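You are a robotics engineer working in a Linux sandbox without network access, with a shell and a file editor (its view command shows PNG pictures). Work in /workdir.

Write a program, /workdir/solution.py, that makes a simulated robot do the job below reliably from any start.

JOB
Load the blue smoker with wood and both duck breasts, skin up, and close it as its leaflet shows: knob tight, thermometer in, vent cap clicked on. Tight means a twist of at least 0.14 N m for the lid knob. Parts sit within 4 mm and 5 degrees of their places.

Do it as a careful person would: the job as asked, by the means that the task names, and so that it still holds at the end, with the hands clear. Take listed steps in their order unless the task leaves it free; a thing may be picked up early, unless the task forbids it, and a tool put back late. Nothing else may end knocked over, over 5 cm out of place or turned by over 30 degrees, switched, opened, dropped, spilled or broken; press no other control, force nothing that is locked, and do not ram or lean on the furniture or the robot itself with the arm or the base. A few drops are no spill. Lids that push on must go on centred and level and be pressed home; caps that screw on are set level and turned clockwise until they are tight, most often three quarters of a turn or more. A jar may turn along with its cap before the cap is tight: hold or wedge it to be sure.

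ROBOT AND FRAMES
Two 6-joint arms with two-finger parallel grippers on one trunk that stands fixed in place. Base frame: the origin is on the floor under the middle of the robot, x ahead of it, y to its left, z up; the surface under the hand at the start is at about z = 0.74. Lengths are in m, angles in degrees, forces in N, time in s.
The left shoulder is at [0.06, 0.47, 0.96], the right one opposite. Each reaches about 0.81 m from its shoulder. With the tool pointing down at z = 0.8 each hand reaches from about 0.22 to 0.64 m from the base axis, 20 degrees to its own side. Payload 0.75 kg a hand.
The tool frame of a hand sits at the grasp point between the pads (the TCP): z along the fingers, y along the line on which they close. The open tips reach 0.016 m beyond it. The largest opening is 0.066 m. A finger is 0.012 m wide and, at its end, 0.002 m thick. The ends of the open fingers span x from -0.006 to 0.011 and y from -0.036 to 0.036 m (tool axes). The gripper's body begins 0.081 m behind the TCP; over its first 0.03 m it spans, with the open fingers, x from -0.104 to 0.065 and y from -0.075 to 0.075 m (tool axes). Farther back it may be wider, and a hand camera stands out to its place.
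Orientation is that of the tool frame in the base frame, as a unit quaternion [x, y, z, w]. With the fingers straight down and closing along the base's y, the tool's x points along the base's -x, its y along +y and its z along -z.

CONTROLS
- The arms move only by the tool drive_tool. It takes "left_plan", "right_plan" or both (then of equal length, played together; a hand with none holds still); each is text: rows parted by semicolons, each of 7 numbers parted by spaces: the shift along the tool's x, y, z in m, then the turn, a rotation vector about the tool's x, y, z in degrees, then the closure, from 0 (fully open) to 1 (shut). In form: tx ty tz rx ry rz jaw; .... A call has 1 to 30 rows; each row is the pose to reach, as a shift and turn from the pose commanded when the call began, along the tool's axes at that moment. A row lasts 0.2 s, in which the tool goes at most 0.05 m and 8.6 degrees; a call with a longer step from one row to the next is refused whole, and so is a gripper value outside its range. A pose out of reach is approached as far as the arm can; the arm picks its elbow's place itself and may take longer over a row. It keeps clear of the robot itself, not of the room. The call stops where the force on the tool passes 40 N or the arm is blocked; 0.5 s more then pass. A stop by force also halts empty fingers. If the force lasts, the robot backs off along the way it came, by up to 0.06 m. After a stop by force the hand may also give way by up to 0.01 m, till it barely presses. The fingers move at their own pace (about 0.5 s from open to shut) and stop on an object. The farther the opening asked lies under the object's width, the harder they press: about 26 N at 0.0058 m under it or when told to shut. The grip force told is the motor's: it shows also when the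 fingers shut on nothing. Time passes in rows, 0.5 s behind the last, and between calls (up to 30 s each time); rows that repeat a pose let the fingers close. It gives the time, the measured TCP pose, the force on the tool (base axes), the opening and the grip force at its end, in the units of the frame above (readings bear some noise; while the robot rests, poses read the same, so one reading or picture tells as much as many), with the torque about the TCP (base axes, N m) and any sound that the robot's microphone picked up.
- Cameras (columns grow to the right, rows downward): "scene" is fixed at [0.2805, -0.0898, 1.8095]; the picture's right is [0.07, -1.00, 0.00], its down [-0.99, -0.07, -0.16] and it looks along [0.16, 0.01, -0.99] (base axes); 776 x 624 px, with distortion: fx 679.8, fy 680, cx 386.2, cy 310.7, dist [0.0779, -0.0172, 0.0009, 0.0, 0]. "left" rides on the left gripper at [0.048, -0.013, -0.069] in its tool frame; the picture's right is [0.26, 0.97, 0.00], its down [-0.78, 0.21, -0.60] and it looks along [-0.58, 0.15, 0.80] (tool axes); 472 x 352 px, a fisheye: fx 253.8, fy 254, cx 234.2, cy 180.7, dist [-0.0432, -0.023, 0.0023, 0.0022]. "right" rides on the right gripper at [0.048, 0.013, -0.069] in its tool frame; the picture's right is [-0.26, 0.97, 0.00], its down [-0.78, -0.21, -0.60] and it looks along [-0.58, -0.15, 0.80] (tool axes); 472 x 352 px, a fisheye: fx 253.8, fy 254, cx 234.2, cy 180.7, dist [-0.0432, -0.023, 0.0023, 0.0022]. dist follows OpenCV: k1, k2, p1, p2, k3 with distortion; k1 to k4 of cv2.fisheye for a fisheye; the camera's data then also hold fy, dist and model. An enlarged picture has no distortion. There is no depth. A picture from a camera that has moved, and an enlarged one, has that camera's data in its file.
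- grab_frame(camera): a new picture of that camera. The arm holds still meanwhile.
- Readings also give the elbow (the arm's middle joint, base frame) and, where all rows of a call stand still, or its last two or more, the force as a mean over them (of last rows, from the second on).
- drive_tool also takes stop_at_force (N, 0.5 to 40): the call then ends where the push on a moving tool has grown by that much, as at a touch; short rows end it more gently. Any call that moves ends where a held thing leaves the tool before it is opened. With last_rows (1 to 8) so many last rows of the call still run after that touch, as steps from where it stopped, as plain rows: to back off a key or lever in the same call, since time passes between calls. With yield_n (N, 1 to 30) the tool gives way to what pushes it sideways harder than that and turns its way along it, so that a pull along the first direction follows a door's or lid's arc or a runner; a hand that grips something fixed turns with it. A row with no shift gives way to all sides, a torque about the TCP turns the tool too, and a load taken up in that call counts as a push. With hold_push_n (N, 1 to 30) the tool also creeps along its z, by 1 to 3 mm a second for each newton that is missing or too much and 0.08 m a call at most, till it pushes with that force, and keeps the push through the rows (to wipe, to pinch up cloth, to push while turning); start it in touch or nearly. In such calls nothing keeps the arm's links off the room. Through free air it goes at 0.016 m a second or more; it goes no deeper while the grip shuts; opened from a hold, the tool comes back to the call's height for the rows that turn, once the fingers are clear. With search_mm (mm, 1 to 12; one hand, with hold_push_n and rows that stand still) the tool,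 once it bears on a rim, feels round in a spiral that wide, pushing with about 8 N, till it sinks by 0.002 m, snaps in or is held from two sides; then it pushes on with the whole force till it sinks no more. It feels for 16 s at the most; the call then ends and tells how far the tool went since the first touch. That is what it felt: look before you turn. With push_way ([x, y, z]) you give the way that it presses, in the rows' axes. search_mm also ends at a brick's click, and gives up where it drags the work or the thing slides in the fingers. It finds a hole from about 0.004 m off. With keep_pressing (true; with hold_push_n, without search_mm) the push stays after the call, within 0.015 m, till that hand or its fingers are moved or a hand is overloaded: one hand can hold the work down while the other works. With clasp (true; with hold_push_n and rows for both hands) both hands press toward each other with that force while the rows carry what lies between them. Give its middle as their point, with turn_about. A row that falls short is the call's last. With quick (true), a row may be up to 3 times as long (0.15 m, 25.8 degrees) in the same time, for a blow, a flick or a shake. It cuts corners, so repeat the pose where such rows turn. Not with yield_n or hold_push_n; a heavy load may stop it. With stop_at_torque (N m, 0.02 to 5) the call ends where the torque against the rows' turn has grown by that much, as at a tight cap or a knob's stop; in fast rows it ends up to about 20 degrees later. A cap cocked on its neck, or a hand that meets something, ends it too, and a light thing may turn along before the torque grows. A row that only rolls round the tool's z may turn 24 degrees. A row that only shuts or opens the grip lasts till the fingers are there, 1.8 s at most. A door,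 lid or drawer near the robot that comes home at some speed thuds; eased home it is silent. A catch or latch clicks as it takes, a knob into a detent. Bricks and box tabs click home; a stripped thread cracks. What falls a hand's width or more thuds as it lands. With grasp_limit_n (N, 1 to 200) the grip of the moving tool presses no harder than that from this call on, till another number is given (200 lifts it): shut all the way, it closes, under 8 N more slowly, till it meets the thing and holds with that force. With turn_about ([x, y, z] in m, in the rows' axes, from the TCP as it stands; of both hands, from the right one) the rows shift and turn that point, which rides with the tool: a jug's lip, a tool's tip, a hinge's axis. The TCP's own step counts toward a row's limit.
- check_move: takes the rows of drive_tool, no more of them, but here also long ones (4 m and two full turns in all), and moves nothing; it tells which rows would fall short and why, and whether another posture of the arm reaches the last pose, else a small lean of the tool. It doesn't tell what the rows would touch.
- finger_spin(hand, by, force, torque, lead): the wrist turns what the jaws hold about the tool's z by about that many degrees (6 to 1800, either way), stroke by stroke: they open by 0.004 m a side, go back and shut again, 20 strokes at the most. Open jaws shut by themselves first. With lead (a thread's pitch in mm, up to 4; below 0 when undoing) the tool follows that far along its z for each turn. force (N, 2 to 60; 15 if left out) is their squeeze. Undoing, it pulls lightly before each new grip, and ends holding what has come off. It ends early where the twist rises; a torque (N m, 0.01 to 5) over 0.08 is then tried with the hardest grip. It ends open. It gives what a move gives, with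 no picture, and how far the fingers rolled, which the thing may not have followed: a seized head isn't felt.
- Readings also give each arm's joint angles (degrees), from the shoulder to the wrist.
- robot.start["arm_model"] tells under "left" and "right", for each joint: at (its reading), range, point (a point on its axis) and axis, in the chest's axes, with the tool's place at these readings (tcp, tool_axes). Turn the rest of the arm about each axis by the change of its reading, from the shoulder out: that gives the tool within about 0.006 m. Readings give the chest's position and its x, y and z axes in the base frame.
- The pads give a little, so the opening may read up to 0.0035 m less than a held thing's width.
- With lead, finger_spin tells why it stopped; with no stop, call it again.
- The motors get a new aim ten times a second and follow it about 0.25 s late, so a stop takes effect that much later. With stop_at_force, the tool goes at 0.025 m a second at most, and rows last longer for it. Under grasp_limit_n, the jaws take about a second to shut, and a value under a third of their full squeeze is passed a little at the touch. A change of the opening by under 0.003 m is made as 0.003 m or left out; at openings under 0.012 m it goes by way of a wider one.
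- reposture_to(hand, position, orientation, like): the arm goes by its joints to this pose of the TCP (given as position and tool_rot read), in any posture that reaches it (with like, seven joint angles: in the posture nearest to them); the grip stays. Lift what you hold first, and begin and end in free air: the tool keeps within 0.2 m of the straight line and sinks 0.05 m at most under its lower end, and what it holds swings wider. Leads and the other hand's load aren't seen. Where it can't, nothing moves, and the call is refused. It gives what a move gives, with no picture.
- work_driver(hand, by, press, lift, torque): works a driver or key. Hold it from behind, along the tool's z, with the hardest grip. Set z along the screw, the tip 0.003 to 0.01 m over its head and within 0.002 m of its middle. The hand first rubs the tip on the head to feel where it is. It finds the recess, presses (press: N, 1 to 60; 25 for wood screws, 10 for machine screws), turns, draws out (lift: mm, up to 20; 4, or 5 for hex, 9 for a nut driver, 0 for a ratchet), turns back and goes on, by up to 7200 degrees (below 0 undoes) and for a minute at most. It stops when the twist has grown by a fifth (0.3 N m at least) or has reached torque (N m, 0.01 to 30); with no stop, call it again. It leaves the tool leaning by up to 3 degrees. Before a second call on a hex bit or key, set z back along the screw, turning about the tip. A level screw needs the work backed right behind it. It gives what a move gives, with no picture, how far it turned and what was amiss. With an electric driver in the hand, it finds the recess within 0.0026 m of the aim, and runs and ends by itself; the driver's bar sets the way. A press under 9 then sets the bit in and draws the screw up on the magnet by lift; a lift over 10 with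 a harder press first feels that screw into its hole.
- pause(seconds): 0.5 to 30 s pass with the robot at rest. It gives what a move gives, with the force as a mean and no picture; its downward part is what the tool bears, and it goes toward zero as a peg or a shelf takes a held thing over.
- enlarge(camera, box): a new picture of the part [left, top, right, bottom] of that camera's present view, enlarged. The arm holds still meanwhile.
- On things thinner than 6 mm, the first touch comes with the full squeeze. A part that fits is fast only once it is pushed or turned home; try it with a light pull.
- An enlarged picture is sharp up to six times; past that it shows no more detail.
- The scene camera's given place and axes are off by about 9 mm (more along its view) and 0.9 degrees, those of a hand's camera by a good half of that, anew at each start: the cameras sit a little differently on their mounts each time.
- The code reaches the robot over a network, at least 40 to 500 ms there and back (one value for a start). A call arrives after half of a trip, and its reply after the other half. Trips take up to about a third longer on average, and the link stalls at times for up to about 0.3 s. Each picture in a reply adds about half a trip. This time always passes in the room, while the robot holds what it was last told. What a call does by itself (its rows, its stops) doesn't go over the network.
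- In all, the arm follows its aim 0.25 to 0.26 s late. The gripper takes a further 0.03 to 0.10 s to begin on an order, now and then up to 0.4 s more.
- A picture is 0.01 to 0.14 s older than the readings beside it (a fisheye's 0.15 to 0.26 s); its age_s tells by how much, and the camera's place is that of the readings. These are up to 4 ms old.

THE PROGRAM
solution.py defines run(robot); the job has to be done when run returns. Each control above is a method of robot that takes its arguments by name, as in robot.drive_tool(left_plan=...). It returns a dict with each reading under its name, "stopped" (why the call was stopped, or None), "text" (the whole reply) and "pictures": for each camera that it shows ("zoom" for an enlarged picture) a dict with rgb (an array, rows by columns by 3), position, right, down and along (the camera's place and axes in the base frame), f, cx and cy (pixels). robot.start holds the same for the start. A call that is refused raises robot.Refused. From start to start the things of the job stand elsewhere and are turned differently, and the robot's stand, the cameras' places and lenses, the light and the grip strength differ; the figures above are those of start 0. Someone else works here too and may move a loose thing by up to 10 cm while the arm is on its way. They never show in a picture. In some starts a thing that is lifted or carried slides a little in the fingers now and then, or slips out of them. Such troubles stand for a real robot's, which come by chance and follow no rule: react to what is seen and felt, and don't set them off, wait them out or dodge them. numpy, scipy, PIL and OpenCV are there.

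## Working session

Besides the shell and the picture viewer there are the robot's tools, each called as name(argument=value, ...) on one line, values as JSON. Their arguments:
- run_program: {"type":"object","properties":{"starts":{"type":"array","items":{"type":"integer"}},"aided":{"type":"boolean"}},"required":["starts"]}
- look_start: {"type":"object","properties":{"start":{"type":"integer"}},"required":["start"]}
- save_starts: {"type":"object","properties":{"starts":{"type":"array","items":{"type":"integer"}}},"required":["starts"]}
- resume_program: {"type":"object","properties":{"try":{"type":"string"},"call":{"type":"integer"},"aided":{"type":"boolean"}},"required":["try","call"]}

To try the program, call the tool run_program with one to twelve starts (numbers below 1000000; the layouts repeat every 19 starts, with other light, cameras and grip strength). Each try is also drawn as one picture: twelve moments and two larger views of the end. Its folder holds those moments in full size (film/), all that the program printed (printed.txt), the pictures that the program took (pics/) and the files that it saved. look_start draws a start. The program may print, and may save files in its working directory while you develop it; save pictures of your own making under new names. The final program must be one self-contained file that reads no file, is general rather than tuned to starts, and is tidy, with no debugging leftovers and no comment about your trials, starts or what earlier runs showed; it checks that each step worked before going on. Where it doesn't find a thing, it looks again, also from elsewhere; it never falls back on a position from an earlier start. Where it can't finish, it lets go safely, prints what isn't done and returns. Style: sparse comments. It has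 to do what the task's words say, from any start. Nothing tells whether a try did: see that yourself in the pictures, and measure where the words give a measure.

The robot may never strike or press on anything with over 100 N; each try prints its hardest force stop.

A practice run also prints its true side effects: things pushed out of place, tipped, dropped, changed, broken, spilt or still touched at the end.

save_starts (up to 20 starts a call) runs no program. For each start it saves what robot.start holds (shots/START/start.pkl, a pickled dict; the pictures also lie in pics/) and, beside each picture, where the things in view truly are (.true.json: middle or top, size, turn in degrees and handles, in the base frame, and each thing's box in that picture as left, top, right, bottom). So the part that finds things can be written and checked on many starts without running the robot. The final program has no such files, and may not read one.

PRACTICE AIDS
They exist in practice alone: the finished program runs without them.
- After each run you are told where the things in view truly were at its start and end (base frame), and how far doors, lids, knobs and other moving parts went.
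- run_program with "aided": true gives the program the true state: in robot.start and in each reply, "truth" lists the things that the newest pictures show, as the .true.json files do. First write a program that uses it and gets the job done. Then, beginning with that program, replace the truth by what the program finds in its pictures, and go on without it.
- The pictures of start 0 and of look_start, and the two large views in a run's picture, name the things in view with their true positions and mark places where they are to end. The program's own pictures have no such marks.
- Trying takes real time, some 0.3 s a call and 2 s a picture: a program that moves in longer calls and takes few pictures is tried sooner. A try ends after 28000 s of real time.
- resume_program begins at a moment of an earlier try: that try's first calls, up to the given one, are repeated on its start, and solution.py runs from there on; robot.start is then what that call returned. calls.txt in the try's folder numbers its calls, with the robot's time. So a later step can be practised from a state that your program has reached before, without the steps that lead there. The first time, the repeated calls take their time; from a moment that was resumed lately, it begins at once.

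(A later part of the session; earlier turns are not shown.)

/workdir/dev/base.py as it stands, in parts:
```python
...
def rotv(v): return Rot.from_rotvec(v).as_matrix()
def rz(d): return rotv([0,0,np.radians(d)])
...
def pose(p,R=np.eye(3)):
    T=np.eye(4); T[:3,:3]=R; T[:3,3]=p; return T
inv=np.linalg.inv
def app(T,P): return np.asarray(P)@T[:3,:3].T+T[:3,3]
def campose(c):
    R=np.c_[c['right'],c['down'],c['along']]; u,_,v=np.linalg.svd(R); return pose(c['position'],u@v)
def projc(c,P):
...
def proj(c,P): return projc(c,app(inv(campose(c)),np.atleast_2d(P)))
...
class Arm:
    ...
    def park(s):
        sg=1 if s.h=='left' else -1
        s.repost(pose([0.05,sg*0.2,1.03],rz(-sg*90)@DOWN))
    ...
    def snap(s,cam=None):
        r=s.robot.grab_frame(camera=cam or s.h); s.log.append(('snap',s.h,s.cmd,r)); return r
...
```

View /workdir/dev/v1.png

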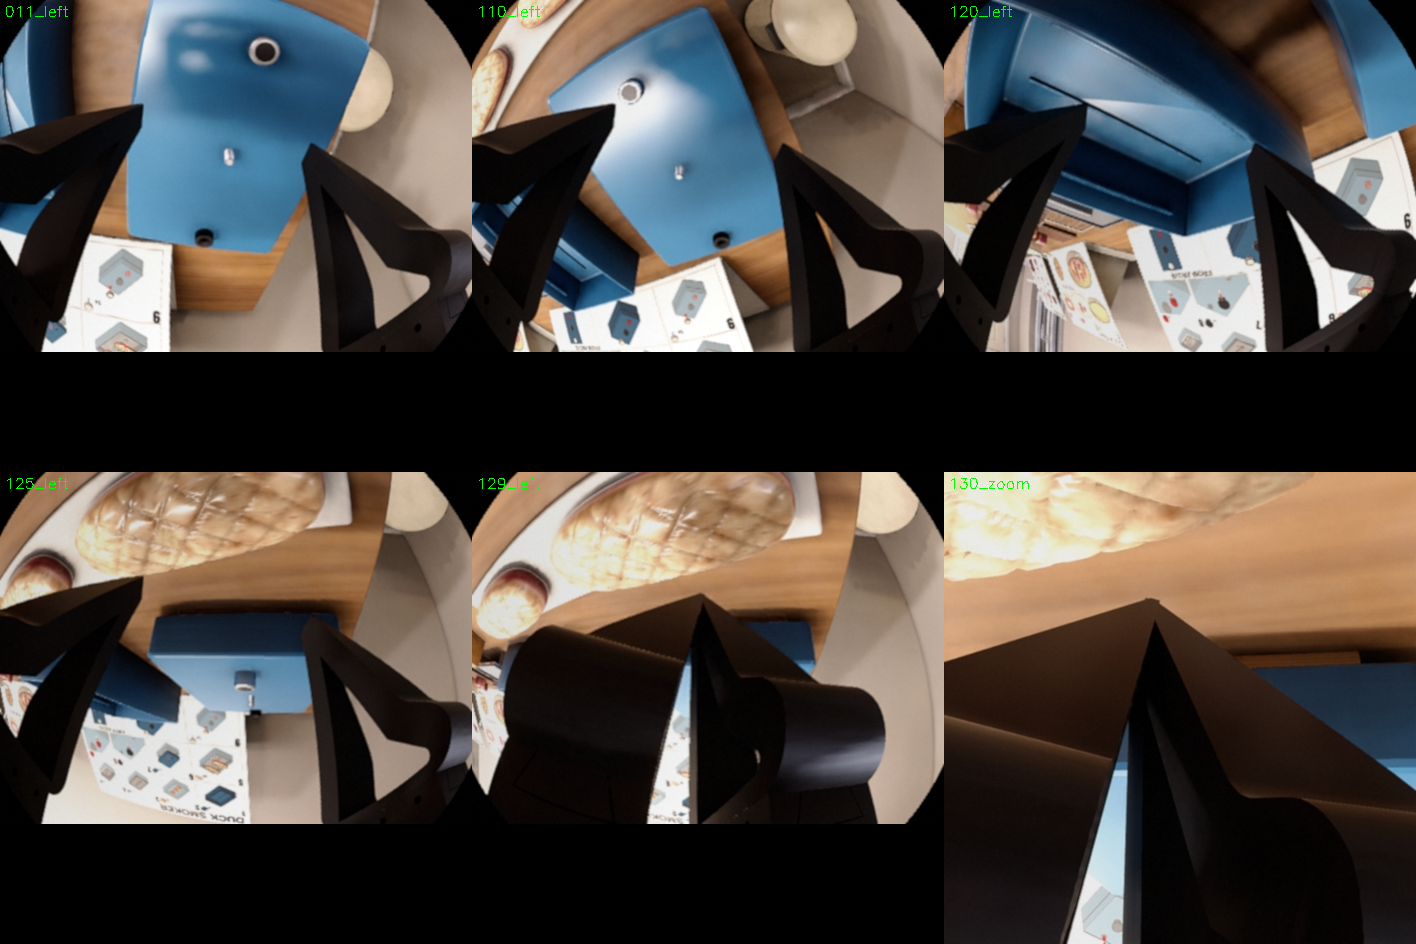

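View /workdir/dev/v.png

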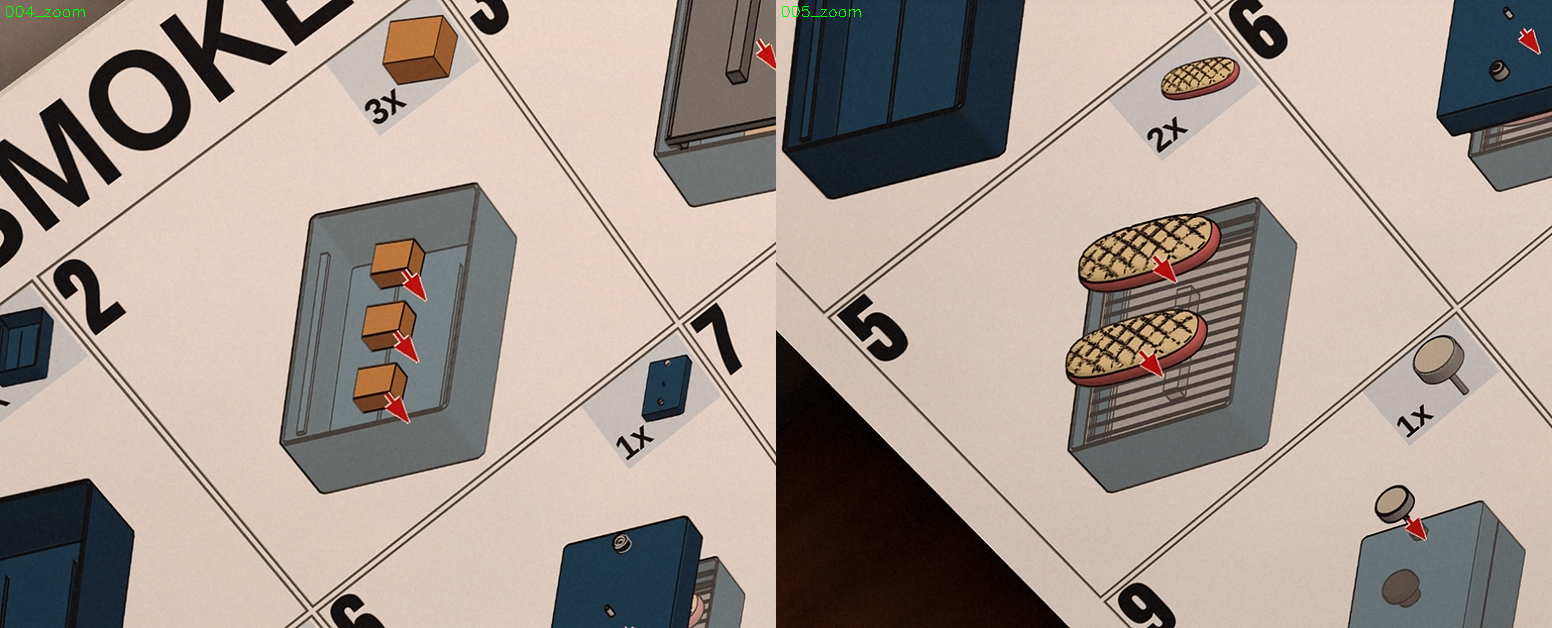

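```bash
cd /workdir/dev && cat > leaf.py <<'EOF'
from base import *
from scipy.optimize import least_squares
from scipy.ndimage import map_coordinates, gaussian_filter
def P3(p,X):
    M=np.r_[p,1].reshape(3,4); h=np.c_[X,np.ones(len(X))]@M.T; return h[:,:2]/h[:,2:]
def seg(a,b,n=24,m=.12): return np.array(a)+np.outer(np.linspace(m,1-m,n),np.array(b)-np.array(a)), np.tile(np.array(b,float)-a,(n,1))
def ridge(g,u,t,w):
    n=np.c_[-t[:,1],t[:,0]]; n/=np.linalg.norm(n,axis=1)[:,None]; s=np.arange(-w,w+.01,.2)
    v=map_coordinates(g,[u[:,1,None]+n[:,1,None]*s,u[:,0,None]+n[:,0,None]*s],order=3)
    return u+n*s[v.argmin(1)][:,None],n
def fit(g,p,segs,f,it=4,w=3,reg=None):
    for _ in range(it):
        X,D=[np.vstack(a) for a in zip(*[seg(*s) for s in segs(p)])]
        u=f(p,X); q,n=ridge(g,u,f(p,X+D*.01)-u,w)
        def res(p):
            X=np.vstack([seg(*s)[0] for s in segs(p)]); r=((f(p,X)-q)*n).sum(1)
            return r if reg is None else np.r_[r,reg(p)]
        p=least_squares(res,p,loss='cauchy',f_scale=.4,x_scale='jac').x
    return p,np.median(abs(res(p)))
a,b,h=68,103,62
def cam(g,uv):
    X=np.array([[-a,b,h],[a,b,h],[a,-b,h],[-a,-b,h],[a,b,0],[a,-b,0],[-a,-b,0]],float)
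    A=np.linalg.lstsq(np.c_[X,np.ones(7)],np.array(uv,float),rcond=None)[0].T
    p=np.r_[A.ravel(),0,0,0]
    p=least_squares(lambda p:(P3(p,X)-uv).ravel(),p,x_scale='jac').x
    return p,X
out=[]
im=cv2.imread('../runs/007_start3/pics/004_zoom.png'); g=gaussian_filter(im.mean(2),.7)
p,X=cam(g,[(311,213),(479,181),(446,411),(278,443),(519,236),(485,459),(322,495)])
E=[(0,1),(3,0),(4,5),(5,6),(1,2),(2,3)]
p,e=fit(g,p,lambda p:[(X[i],X[j]) for i,j in E],P3,reg=lambda q:(P3(q,X)-P3(p,X)).ravel()*.3); print(e)
vis=im.copy()
def draw(v,u): 
    for x in u: cv2.circle(v,(int(x[0]*3+1),int(x[1]*3+1)),1,(0,255,0),-1)
vis=cv2.resize(im,None,fx=3,fy=3,interpolation=cv2.INTER_CUBIC)
for i,j in E: draw(vis,P3(p,seg(X[i],X[j])[0]))
for c,tip in (((392.5,257),(426,300)),((385,319),(418,361)),((376,381),(410,423))):
    s=least_squares(lambda v:(P3(p,np.array([[0,v[0],v[1]]]))[0]-c),[0,60]).x
    def segs(v):
        y,z,sx,sy=v; C=np.array([[-sx/2,y+sy/2,z],[sx/2,y+sy/2,z],[sx/2,y-sy/2,z],[-sx/2,y-sy/2,z]])
        d=np.array([0,0,-17]); return [(C[0],C[1]),(C[1],C[2]),(C[2],C[3]),(C[3],C[0]),(C[1]+d,C[2]+d),(C[3]+d,C[2]+d),(C[1],C[1]+d),(C[3],C[3]+d)]
    v,e=fit(g,np.r_[s,32,28],segs,lambda v,X:P3(p,X)); print('block y,z,sx,sy',v,e,'tip',least_squares(lambda v:(P3(p,np.array([[0,v[0],v[1]]]))[0]-tip),[0,60]).x)
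    for s in segs(v): draw(vis,P3(p,seg(*s,n=8)[0]))
out.append(vis[500:1520,800:1600])
im=cv2.imread('../runs/007_start3/pics/005_zoom.png'); g=gaussian_filter(im.mean(2),.7)
p,X=cam(g,[(320,229),(483,196),(455,406),(290,449),(523,243),(491,448),(334,494)])
E=[(4,5),(5,6),(1,2),(2,3)]
X0=P3(p,X)
p,e=fit(g,p,lambda p:[(X[i],X[j]) for i,j in E]+[(X[3],X[3]*.75+X[0]*.25),(X[1],X[1]*.75+X[0]*.25)],P3,reg=lambda q:(P3(q,X)-X0).ravel()*.3); print(e)
vis=cv2.resize(im,None,fx=3,fy=3,interpolation=cv2.INTER_CUBIC)
for i,j in E+[(0,1),(0,3)]: draw(vis,P3(p,seg(X[i],X[j])[0]))
hsv=cv2.cvtColor(im,cv2.COLOR_BGR2HSV)
for tip in ((399.5,281.5),(386.5,376.5)): print('tip',least_squares(lambda v:(P3(p,np.array([[0,v[0],v[1]]]))[0]-tip),[0,60]).x)
for c in ((373.5,252.5),(360,348)):
    s=least_squares(lambda v:(P3(p,np.array([[0,v[0],v[1]]]))[0]-c),[0,60]).x; print('duck centre',s)
    t=np.linspace(0,6.28,60)
    for dz in (-9,9): draw(vis,P3(p,np.c_[56*np.cos(t),s[0]+25*np.sin(t),0*t+s[1]+dz]))
out.append(vis[500:1520,830:1630])
cv2.imwrite('v.png',np.hstack(out))
EOF
python3 leaf.py
```

```text
0.016593801033771245
block y,z,sx,sy [56.3584 56.1409 31.227  26.2448] 0.20628398090304337 tip [56.6753  3.294 ]
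block y,z,sx,sy [-0.0855 56.214  31.1942 26.3908] 0.21236172572781847 tip [1.2237 2.2481]
block y,z,sx,sy [-56.3652  56.2374  31.1331  26.2185] 0.2049042021398143 tip [-55.4915   1.0019]
0.01665082717514553
tip [47.6364 53.5035]
tip [-46.3522  53.176 ]
duck centre [47.0779 93.1879]
duck centre [-46.7177  93.7219]
```

View /workdir/dev/v.png

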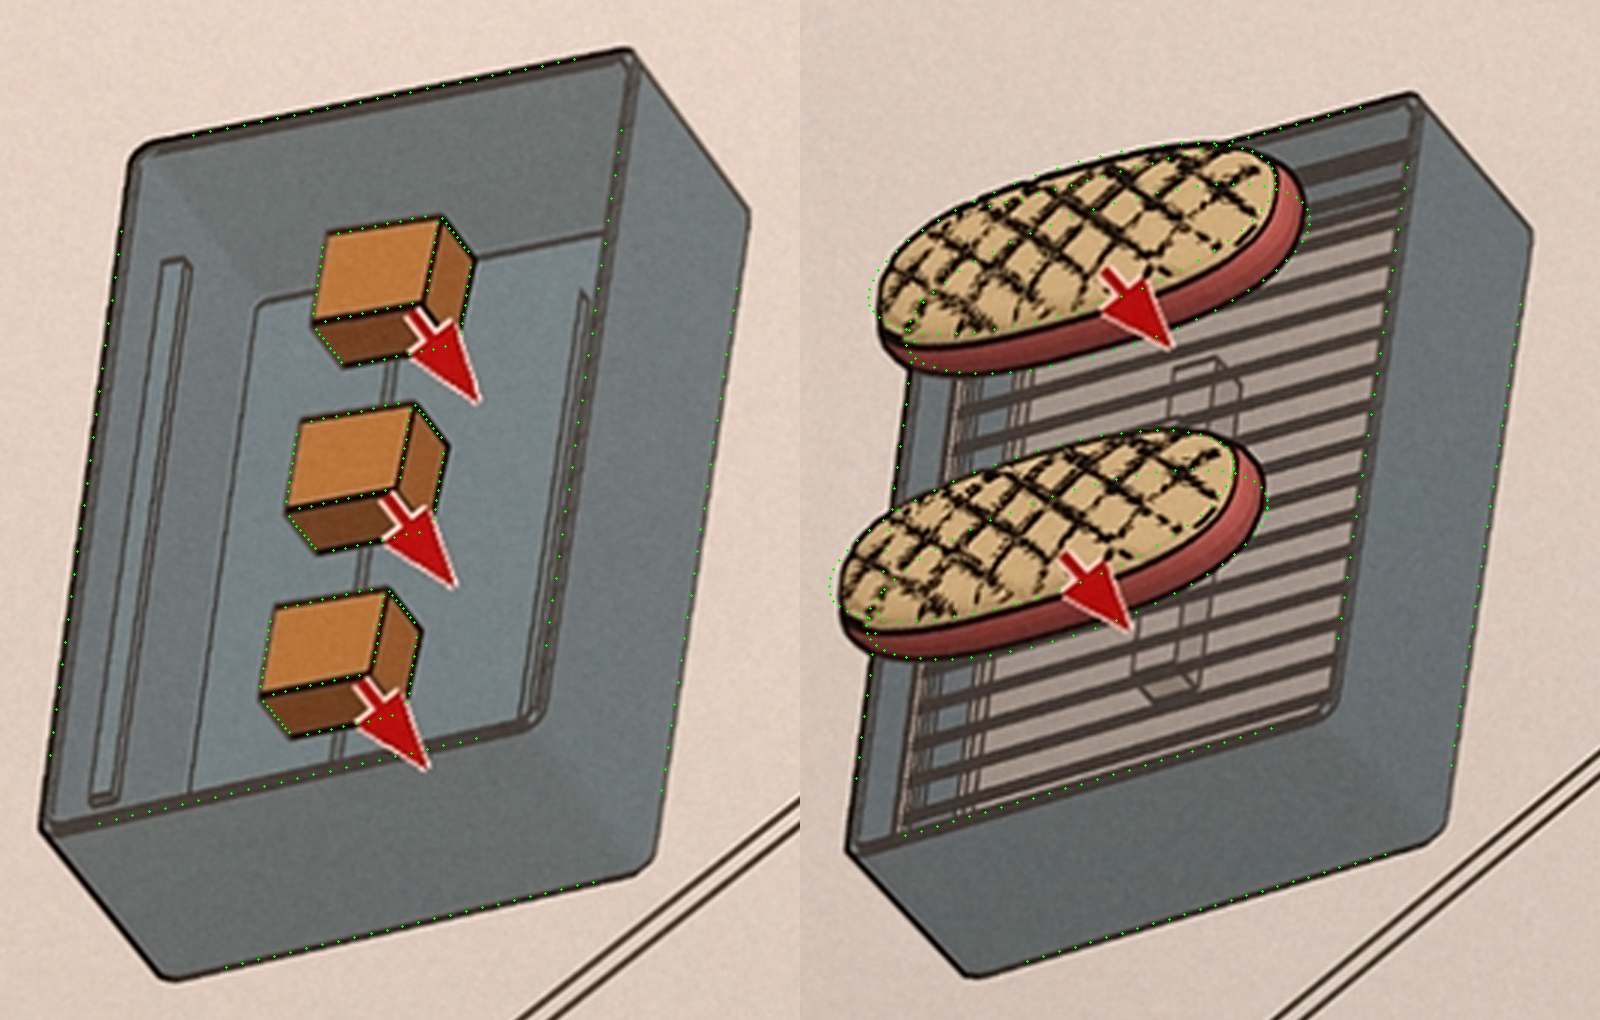

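```bash
cd /workdir/dev
cat > geo.py <<'EOF'
from base import *
import json
from scipy.optimize import least_squares
from scipy.ndimage import map_coordinates
def load(run,n):
    import glob
    f=glob.glob(f'/workdir/runs/{run}/pics/{n:03d}_*.png')[0]; c=json.load(open(f[:-4]+'.json')); c['rgb']=cv2.imread(f)[:,:,::-1].copy()
    for k in('position','right','down','along'): c[k]=np.array(c[k])
    return c
def seg(a,b,n=20,m=.08):
    a,b=np.array(a,float),np.array(b,float); return np.c_[a+np.outer(np.linspace(m,1-m,n),b-a),np.tile((b-a)/np.linalg.norm(b-a),(n,1))]
def rect(a,b,z,sides='xXyY',n=20,m=.08,c=(0,0)):
    o=np.r_[c,0]
    S={'x':([-a,-b,z],[-a,b,z]),'X':([a,-b,z],[a,b,z]),'y':([-a,-b,z],[a,-b,z]),'Y':([-a,b,z],[a,b,z])}
    return np.vstack([seg(o+S[k][0],o+S[k][1],n,m) for k in sides])
def circ(x,y,z,r,a0=0,a1=360,n=24):
    t=np.radians(np.linspace(a0,a1,n,endpoint=False)); return np.c_[x+r*np.cos(t),y+r*np.sin(t),z+0*t,-np.sin(t),np.cos(t),0*t]
def pr(c,T,P): return projc(c,app(T,P/1000))
def edges(c,T,E,w):
    u=pr(c,T,E[:,:3]); t=pr(c,T,E[:,:3]+E[:,3:]*.1)-u; n=np.c_[-t[:,1],t[:,0]]; n/=np.linalg.norm(n,axis=1)[:,None]
    s=np.arange(-w-.5,w+.51,.25); g=cv2.GaussianBlur(c['rgb'].astype(np.float32),(0,0),.8)
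    v=cv2.remap(g,(u[:,0,None]+n[:,0,None]*s).astype('f4'),(u[:,1,None]+n[:,1,None]*s).astype('f4'),cv2.INTER_CUBIC)
    d=np.linalg.norm(v[:,4:]-v[:,:-4],axis=2)*np.exp(-.5*(s[2:-2]/w)**2); k=d.argmax(1)
    ok=(d.max(1)>4)&(u>2).all(1)&(u[:,0]<g.shape[1]-2)&(u[:,1]<g.shape[0]-2)
    return u+n*s[2:-2][k][:,None],n*ok[:,None]
def step(T,v): return T@pose(v[:3]/1000,rotv(v[3:6]/100))
def fit(views,dims,free,ws=(12,8,5,3,2),prior=(0.02,0.02,0.02,.1,.1,.02)):
    """views: list of [cam, T_cam_obj, model(d)]"""
    d=dict(dims)
    for w in ws:
        obs=[edges(c,T,m(d),w) for c,T,m in views]
        def res(x):
            dd={**d,**dict(zip(free,x[6*len(views):]))}
            return np.concatenate([np.r_[((pr(c,step(T,x[6*i:6*i+6]),m(dd)[:,:3])-q)*n).sum(1),x[6*i:6*i+6]*prior] for i,((c,T,m),(q,n)) in enumerate(zip(views,obs))])
        x=least_squares(res,np.r_[np.zeros(6*len(views)),[d[k] for k in free]],loss='cauchy',f_scale=max(.4,w/5),diff_step=None).x
        for i,v in enumerate(views): v[1]=step(v[1],x[6*i:6*i+6])
        d.update(zip(free,x[6*len(views):]))
    return d
def vis(c,T,E,k=1):
    im=cv2.resize(c['rgb'][:,:,::-1],None,fx=k,fy=k,interpolation=cv2.INTER_CUBIC)
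    for x in pr(c,T,E[:,:3]):
        if np.isfinite(x).all() and abs(x).max()<1e4: cv2.circle(im,(int((x[0]+.5)*k*8-4),int((x[1]+.5)*k*8-4)),8,(0,255,0),-1,cv2.LINE_AA,3)
    return im
def init(c,x,y,yaw,z=.74): return inv(campose(c))@pose([x,y,z],rz(yaw))
def pnp(c,T,P,uv):
    x=least_squares(lambda v:np.r_[(pr(c,step(T,v),np.array(P,float))-uv).ravel(),v*[.02,.02,.02,1,1,.1]],np.zeros(6)).x; return step(T,x)
def rectify(c,T,o,ax,ay,rx_,ry_,k=5):
    X,Y=np.meshgrid(np.arange(*rx_,1/k),np.arange(*ry_,1/k)[::-1]); P=np.array(o)+X.reshape(-1,1)*ax+Y.reshape(-1,1)*ay
    u=pr(c,T,P).reshape(*X.shape,2).astype('f4'); im=cv2.remap(c['rgb'][:,:,::-1].copy(),u[...,0],u[...,1],cv2.INTER_CUBIC)
    for x in range(-200,200,10):
        i=int((x-rx_[0])*k); cv2.line(im,(i,0),(i,8),(0,255,255)); cv2.putText(im,str(x),(i-8,20),0,.33,(0,255,255))
        j=int((ry_[1]-x)*k); cv2.line(im,(0,j),(8,j),(0,255,255)); cv2.putText(im,str(x),(9,j+3),0,.33,(0,255,255))
        for y in range(-200,200,10): cv2.circle(im,(i,int((ry_[1]-y)*k)),1,(0,255,255),-1)
    return im
def pack(ims,W=1500):
    rows=[];cur=[]
    for i in ims:
        if cur and sum(x.shape[1]+4 for x in cur)+i.shape[1]>W: rows.append(cur);cur=[]
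        cur.append(i)
    rows.append(cur); out=[]
    for r in rows:
        H=max(x.shape[0] for x in r); m=np.hstack([np.pad(x,((0,H+4-x.shape[0]),(0,4),(0,0))) for x in r]); out.append(m)
    W=max(m.shape[1] for m in out)
    cv2.imwrite('/workdir/dev/v.png',np.vstack([np.pad(m,((0,0),(0,W-m.shape[1]),(0,0))) for m in out]))
EOF
cat > g1.py <<'EOF'
from geo import *
k=776/700
c=load('006_start15',4); T=init(c,.599,.066,-82)
T=pnp(c,T,[[-68,103,62],[68,103,62],[68,-103,62],[-68,-103,62],[-68,-103,0]],np.array([[43,229],[187,42],[647,106],[553,315],[556,433]])*k)
m=lambda d:np.vstack([rect(68,103,62,'XY'),rect(68,103,d['z0'],'xy'),rect(68,103,61.5,'xy')])
v=[[c,T,m]]; d=fit(v,dict(z0=0.5),[],ws=(5,3,2)); T=v[0][1]
c2=load('002_start0',6); T2=init(c2,.594,-.033,-82)
T2=pnp(c2,T2,[[-68,103,62],[68,103,62],[68,-103,62],[-68,-103,62]],np.array([[415,110],[695,93],[724,504],[439,525]]))
v=[[c2,T2,lambda d:np.vstack([rect(68,103,62,'xXY'),rect(68,103,.5,'y')])]]; fit(v,{},[],ws=(5,3,2)); T2=v[0][1]
X,Y,Z=np.eye(3)
ims=[rectify(c,T,[60,0,0],Y,Z,(-105,105),(-10,70),3.5),rectify(c,T,[66,0,0],Y,Z,(-105,105),(-10,70),3.5)]
ims+=[rectify(c2,T2,[0,0,z],X,Y,(-72,72),(-108,108),3.4) for z in (62,46,5)]
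pack(ims)
pickle.dump((T,T2),open('panT.pkl','wb'))
EOF
python3 g1.py
```

```text
(no output)
```

View /workdir/dev/v.png

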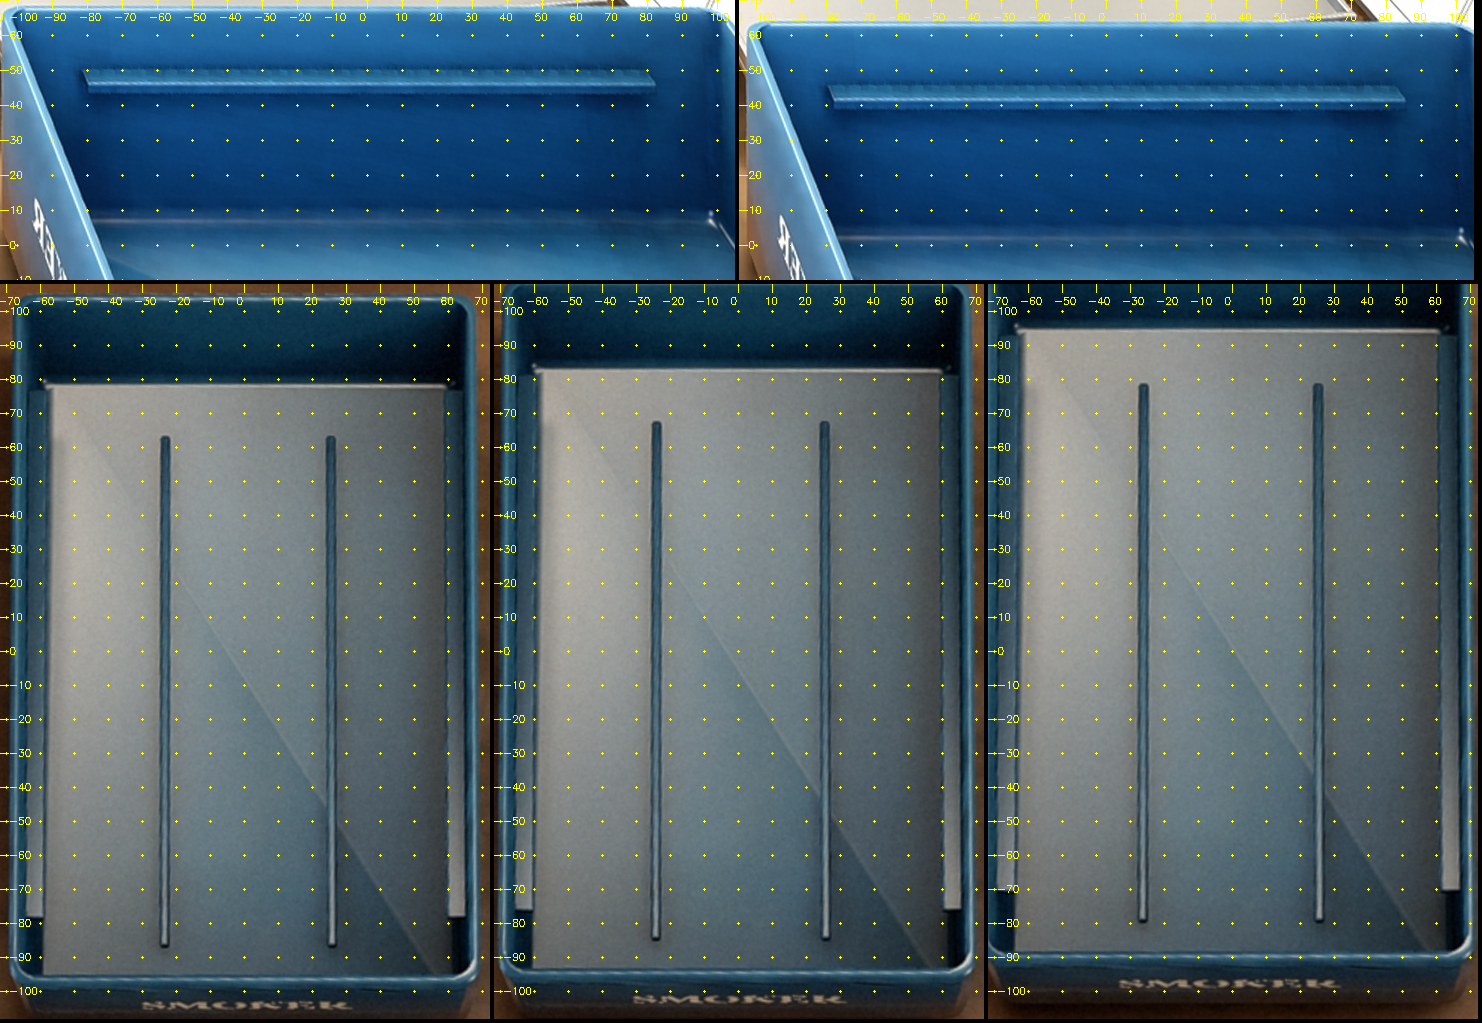

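```bash
cd /workdir && cat > dev/x2.py <<'EOF'
def run(robot):
    log=[('start',None,None,robot.start)]
    L,R=Arm(robot,'left',log),Arm(robot,'right',log)
    L.park();R.park()
    r=L.snap('scene'); c=r['pictures']['scene']
    def zoom(P):
        u=proj(c,P); lo,hi=u.min(0),u.max(0); m=(lo+hi)/2; w=max(65,(hi-lo)[0]/2,(hi-lo)[1]/2*776/624); w=np.array([w,w*624/776])
        m=np.clip(m,w,np.array([776,624])-w)
        L.zoom([int(v) for v in [*(m-w),*(m+w)]],'scene')
    seen=set()
    for t in r['truth']:
        n=t['name']
        if n in ('smoker pan','smoker lid','drip guard','wire smoker grid','lid thermometer','lid knob','cherry wood block','cured duck breast'):
            S=np.array([[a,b,d] for a in(-1,1) for b in(-1,1) for d in(-1,1)])*(np.array(t['size'])/2+.012)
            zoom(S@rz(t['yaw']).T+t['centre']); log[-1]+=(t,)
    pickle.dump(log,open('log.pkl','wb'))
EOF
cat dev/base.py dev/x2.py > solution.py
```

```text
(no output)
```

run_program(starts=[6,4,9,2], aided=true)

```text
start 6: the program ran to its end; ended at 6 s after 14 calls; force stops 0; side effects: none; picture: runs/008_start6/film.png
truly, at the start (base frame, m): smoker pan middle [0.589, 0.183, 0.771], turned -97.0 degrees; cherry wood block middle [0.375, -0.054, 0.748], turned 80.0 degrees; cherry wood block middle [0.431, 0.106, 0.748], turned 125.0 degrees; cherry wood block middle [0.367, -0.139, 0.748], turned -65.0 degrees; drip guard middle [0.608, 0.016, 0.758], turned -98.0 degrees; wire smoker grid middle [0.606, -0.142, 0.755], turned -87.0 degrees; cured duck breast middle [0.416, 0.374, 0.761], turned -93.0 degrees; cured duck breast middle [0.414, 0.23, 0.761], turned -89.0 degrees; smoker lid middle [0.592, 0.356, 0.766], turned -87.0 degrees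; lid thermometer middle [0.426, 0.038, 0.772], turned -129.0 degrees; lid knob middle [0.344, -0.227, 0.754], turned -109.0 degrees; vent cap middle [0.4, 0.007, 0.788], turned 51.0 degrees; thermometer stand middle [0.414, 0.024, 0.76], turned -129.0 degrees; narrow meat board middle [0.415, 0.302, 0.744], turned -91.0 degrees; smoked duck chunk middle [0.449, -0.274, 0.762], turned 99.0 degrees; smoked duck chunk middle [0.523, -0.274, 0.762], turned 90.0 degrees
truly, at the end (base frame, m): smoker pan middle [0.589, 0.183, 0.771], turned -97.0 degrees; cherry wood block middle [0.375, -0.054, 0.748], turned 80.0 degrees; cherry wood block middle [0.431, 0.106, 0.748], turned 125.0 degrees; cherry wood block middle [0.367, -0.139, 0.748], turned -65.0 degrees; drip guard middle [0.608, 0.016, 0.758], turned -98.0 degrees; wire smoker grid middle [0.606, -0.142, 0.755], turned -87.0 degrees; cured duck breast middle [0.416, 0.374, 0.761], turned -93.0 degrees; cured duck breast middle [0.414, 0.23, 0.761], turned -89.0 degrees; smoker lid middle [0.592, 0.356, 0.766], turned -87.0 degrees; lid thermometer middle [0.426, 0.038, 0.772], turned -129.0 degrees; lid knob middle [0.344, -0.227, 0.754], turned -109.0 degrees; vent cap middle [0.4, 0.007, 0.788], turned 51.0 degrees

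start 4: the program ran to its end; ended at 10 s after 14 calls; force stops 0; side effects: none; picture: runs/008_start4/film.png
truly, at the start (base frame, m): smoker pan middle [0.61, 0.064, 0.771], turned -88.0 degrees; cherry wood block middle [0.331, -0.005, 0.748], turned -20.0 degrees; cherry wood block middle [0.519, -0.069, 0.748], turned -132.0 degrees; cherry wood block middle [0.594, -0.058, 0.748], turned 55.0 degrees; drip guard middle [0.305, -0.191, 0.758], turned -16.0 degrees; wire smoker grid middle [0.571, -0.202, 0.755], turned -94.0 degrees; cured duck breast middle [0.425, 0.245, 0.761], turned -89.0 degrees; cured duck breast middle [0.433, 0.102, 0.761], turned -85.0 degrees; smoker lid middle [0.597, 0.242, 0.766], turned -92.0 degrees; lid thermometer middle [0.431, -0.053, 0.772], turned -85.0 degrees; lid knob middle [0.424, -0.285, 0.754], turned 83.0 degrees; vent cap middle [0.434, -0.093, 0.788], turned 95.0 degrees; thermometer stand middle [0.432, -0.071, 0.76], turned -85.0 degrees; narrow meat board middle [0.429, 0.174, 0.744], turned -87.0 degrees; smoked duck chunk middle [0.449, -0.374, 0.762], turned 99.0 degrees; smoked duck chunk middle [0.523, -0.374, 0.762], turned 90.0 degrees
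truly, at the end (base frame, m): smoker pan middle [0.61, 0.064, 0.771], turned -88.0 degrees; cherry wood block middle [0.331, -0.005, 0.748], turned -20.0 degrees; cherry wood block middle [0.519, -0.069, 0.748], turned -132.0 degrees; cherry wood block middle [0.594, -0.058, 0.748], turned 55.0 degrees; drip guard middle [0.305, -0.191, 0.758], turned -16.0 degrees; wire smoker grid middle [0.571, -0.202, 0.755], turned -94.0 degrees; cured duck breast middle [0.425, 0.245, 0.761], turned -89.0 degrees; cured duck breast middle [0.433, 0.102, 0.761], turned -85.0 degrees; smoker lid middle [0.597, 0.242, 0.766], turned -92.0 degrees; lid thermometer middle [0.431, -0.053, 0.772], turned -85.0 degrees; lid knob middle [0.424, -0.285, 0.754], turned 83.0 degrees; vent cap middle [0.434, -0.093, 0.788], turned 95.0 degrees

start 9: the program ran to its end; ended at 11 s after 14 calls; force stops 0; side effects: none; picture: runs/008_start9/film.png
truly, at the start (base frame, m): smoker pan middle [0.587, 0.174, 0.771], turned -95.0 degrees; cherry wood block middle [0.433, -0.103, 0.748], turned 140.0 degrees; cherry wood block middle [0.326, 0.055, 0.748], turned 137.0 degrees; cherry wood block middle [0.339, -0.156, 0.748], turned -48.0 degrees; drip guard middle [0.582, -0.001, 0.758], turned -90.0 degrees; wire smoker grid middle [0.589, -0.149, 0.755], turned -91.0 degrees; cured duck breast middle [0.401, 0.362, 0.761], turned -106.0 degrees; cured duck breast middle [0.367, 0.222, 0.761], turned -102.0 degrees; smoker lid middle [0.605, 0.365, 0.766], turned -92.0 degrees; lid thermometer middle [0.431, 0.082, 0.772], turned -86.0 degrees; lid knob middle [0.287, -0.075, 0.754], turned -60.0 degrees; vent cap middle [0.434, 0.043, 0.788], turned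 94.0 degrees; thermometer stand middle [0.432, 0.064, 0.76], turned -86.0 degrees; narrow meat board middle [0.384, 0.292, 0.744], turned -104.0 degrees; smoked duck chunk middle [0.449, -0.274, 0.762], turned 99.0 degrees; smoked duck chunk middle [0.523, -0.274, 0.762], turned 90.0 degrees
truly, at the end (base frame, m): smoker pan middle [0.587, 0.174, 0.771], turned -95.0 degrees; cherry wood block middle [0.433, -0.103, 0.748], turned 140.0 degrees; cherry wood block middle [0.326, 0.055, 0.748], turned 137.0 degrees; cherry wood block middle [0.339, -0.156, 0.748], turned -48.0 degrees; drip guard middle [0.582, -0.001, 0.758], turned -90.0 degrees; wire smoker grid middle [0.589, -0.149, 0.755], turned -91.0 degrees; cured duck breast middle [0.401, 0.362, 0.761], turned -106.0 degrees; cured duck breast middle [0.367, 0.222, 0.761], turned -102.0 degrees; smoker lid middle [0.605, 0.365, 0.766], turned -92.0 degrees; lid thermometer middle [0.431, 0.082, 0.772], turned -86.0 degrees; lid knob middle [0.287, -0.075, 0.754], turned -60.0 degrees; vent cap middle [0.434, 0.043, 0.788], turned 94.0 degrees

start 2: the program ran to its end; ended at 6 s after 14 calls; force stops 0; side effects: none; picture: runs/008_start2/film.png
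truly, at the start (base frame, m): smoker pan middle [0.603, 0.077, 0.771], turned -92.0 degrees; cherry wood block middle [0.347, -0.001, 0.748], turned 99.0 degrees; cherry wood block middle [0.378, -0.324, 0.748], turned -120.0 degrees; cherry wood block middle [0.277, -0.161, 0.748], turned 34.0 degrees; drip guard middle [0.57, -0.08, 0.758], turned -86.0 degrees; wire smoker grid middle [0.528, -0.241, 0.755], turned -82.0 degrees; cured duck breast middle [0.432, 0.269, 0.761], turned -92.0 degrees; cured duck breast middle [0.431, 0.125, 0.761], turned -88.0 degrees; smoker lid middle [0.6, 0.255, 0.766], turned 90.0 degrees; lid thermometer middle [0.406, -0.068, 0.772], turned -60.0 degrees; lid knob middle [0.298, -0.283, 0.754], turned 64.0 degrees; vent cap middle [0.427, -0.103, 0.788], turned 120.0 degrees; thermometer stand middle [0.416, -0.084, 0.76], turned -60.0 degrees; narrow meat board middle [0.432, 0.197, 0.744], turned -90.0 degrees; smoked duck chunk middle [0.449, -0.374, 0.762], turned 99.0 degrees; smoked duck chunk middle [0.523, -0.374, 0.762], turned 90.0 degrees
truly, at the end (base frame, m): smoker pan middle [0.603, 0.077, 0.771], turned -92.0 degrees; cherry wood block middle [0.347, -0.001, 0.748], turned 99.0 degrees; cherry wood block middle [0.378, -0.324, 0.748], turned -120.0 degrees; cherry wood block middle [0.277, -0.161, 0.748], turned 34.0 degrees; drip guard middle [0.57, -0.08, 0.758], turned -86.0 degrees; wire smoker grid middle [0.528, -0.241, 0.755], turned -82.0 degrees; cured duck breast middle [0.432, 0.269, 0.761], turned -92.0 degrees; cured duck breast middle [0.431, 0.125, 0.761], turned -88.0 degrees; smoker lid middle [0.6, 0.255, 0.766], turned 90.0 degrees; lid thermometer middle [0.406, -0.068, 0.772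], turned -60.0 degrees; lid knob middle [0.298, -0.283, 0.754], turned 64.0 degrees; vent cap middle [0.427, -0.103, 0.788], turned 120.0 degrees
```

```bash
ls /workdir/runs
```

```text
002_start0
003_start2
004_start4
005_start15
006_start15
006_start3
007_start3
008_start2
008_start4
008_start6
008_start9
```

```bash
cd /workdir/dev && cat >> geo.py <<'EOF'
def tensor(c,s):
    g=cv2.GaussianBlur(np.sqrt(c['rgb'].astype('f4')/255),(0,0),s); gx=cv2.Sobel(g,-1,1,0)*s/8; gy=cv2.Sobel(g,-1,0,1)*s/8
    return np.dstack([(gx*gx).sum(2),(gx*gy).sum(2),(gy*gy).sum(2)])
def shift(c,T,E,R=90,s=2.5):
    J=tensor(c,s); u=pr(c,T,E[:,:3]); t=pr(c,T,E[:,:3]+E[:,3:]*.1)-u; n=np.c_[-t[:,1],t[:,0]]; n/=np.linalg.norm(n,axis=1)[:,None]
    D=np.mgrid[-R:R+1:2,-R:R+1:2].reshape(2,-1).T; U=(u[None]+D[:,None]).astype('f4')
    j=cv2.remap(J,U[...,0],U[...,1],cv2.INTER_LINEAR); a=j[...,0]*n[:,0]**2+2*j[...,1]*n[:,0]*n[:,1]+j[...,2]*n[:,1]**2
    b=j[...,0]+j[...,2]-a
    sc=np.minimum(np.sqrt(np.maximum(a-2*b,0)),.04).mean(1); d=D[sc.argmax()]
    return pose([0,0,0],rotv([-d[1]/c['f'],d[0]/c['f'],0]))@T
def views(name,runs=('008_start6','008_start4','008_start9','008_start2')):
    out=[]
    for r in runs:
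        for e in pickle.load(open(f'/workdir/runs/{r}/log.pkl','rb')):
            if len(e)>4 and e[4]['name']==name:
                c=e[3]['pictures']['zoom']; t=e[4]; out.append([c,init(c,*t['centre'][:2],t['yaw'],t['foot_top_z'][0])])
    return out
def eye(T): return inv(T)[:3,3]*1000
def boxsil(e,a,b,z0,z1,r=0,n=20,inner=False,m=.08):
    S=[]
    for k,v,lim in (('x',-e[0],a),('X',e[0],a),('y',-e[1],b),('Y',e[1],b)):
        S.append(rect(a,b,z0,k,n,m) if v>lim else rect(a-r,b-r,z1-r,k,n,m))
        if v>lim and inner: S.append(rect(a-r,b-r,z1-r,k,n,m))
    return np.vstack(S)
def cyl(e,x,y,r,z0,z1,n=16,top=True):
    a=np.degrees(np.arctan2(e[1]-y,e[0]-x))
    return np.vstack([circ(x,y,z0,r,a-80,a+90,n),circ(x,y,z1,r,a+95,a+275,n)]+([circ(x,y,z1,r,a-80,a+90,n)] if top else []))
EOF
cat > g2.py <<'EOF'
from geo import *
V=views('smoker lid')
for run,n,x,y,yaw in (('006_start15',10,.597,.255,-89),('007_start3',7,.591,.262,-96),('002_start0',6,.596,.158,-86)):
    c=load(run,n); V.append([c,init(c,x,y,yaw)])
d=dict(z0=8,z1=40,r=.5,vy=-68,vr=8,vz=50,gy=86,gr=9,gz=48,hr=5,sz=52,sr=2.5,vi=5.5,vx=0,gx=0)
for v in V:
    e=eye(v[1])
    v.append(lambda d,e=e:np.vstack([boxsil(e,68,103,d['z0'],d['z1'],d['r']),cyl(e,d['vx'],d['vy'],d['vr'],d['z1'],d['vz'],top=False),circ(d['vx'],d['vy'],d['vz'],d['vi']),cyl(e,d['gx'],d['gy'],d['gr'],d['z1'],d['gz'],top=False)]))
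    v[1]=shift(v[0],v[1],v[2](d))
d=fit(V,d,['z0','vy','vr','vz','gy','gr','gz','vi','vx','gx'],ws=(20,12,8,5,3,2),prior=(.02,.02,.02,1,1,.02)); print({k:round(float(v),2) for k,v in d.items()})
X,Y,Z=np.eye(3)
ims=[rectify(V[4][0],V[4][1],[0,0,0],Y,Z,(-105,105),(20,66),7),rectify(V[0][0],V[0][1],[0,0,0],Y,Z,(-105,105),(20,66),7)]
ims+=[cv2.resize(vis(v[0],v[1],v[2](d)),None,fx=.63,fy=.63,interpolation=cv2.INTER_AREA) for v in (V[0],V[1],V[4])]
pack(ims)
EOF
python3 g2.py
```

```text
{'z0': 5.97, 'z1': 40.0, 'r': 0.5, 'vy': -70.91, 'vr': 5.52, 'vz': 53.98, 'gy': 83.91, 'gr': 8.25, 'gz': 47.45, 'hr': 5.0, 'sz': 52.0, 'sr': 2.5, 'vi': 5.5, 'vx': -1.6, 'gx': -0.03}
```

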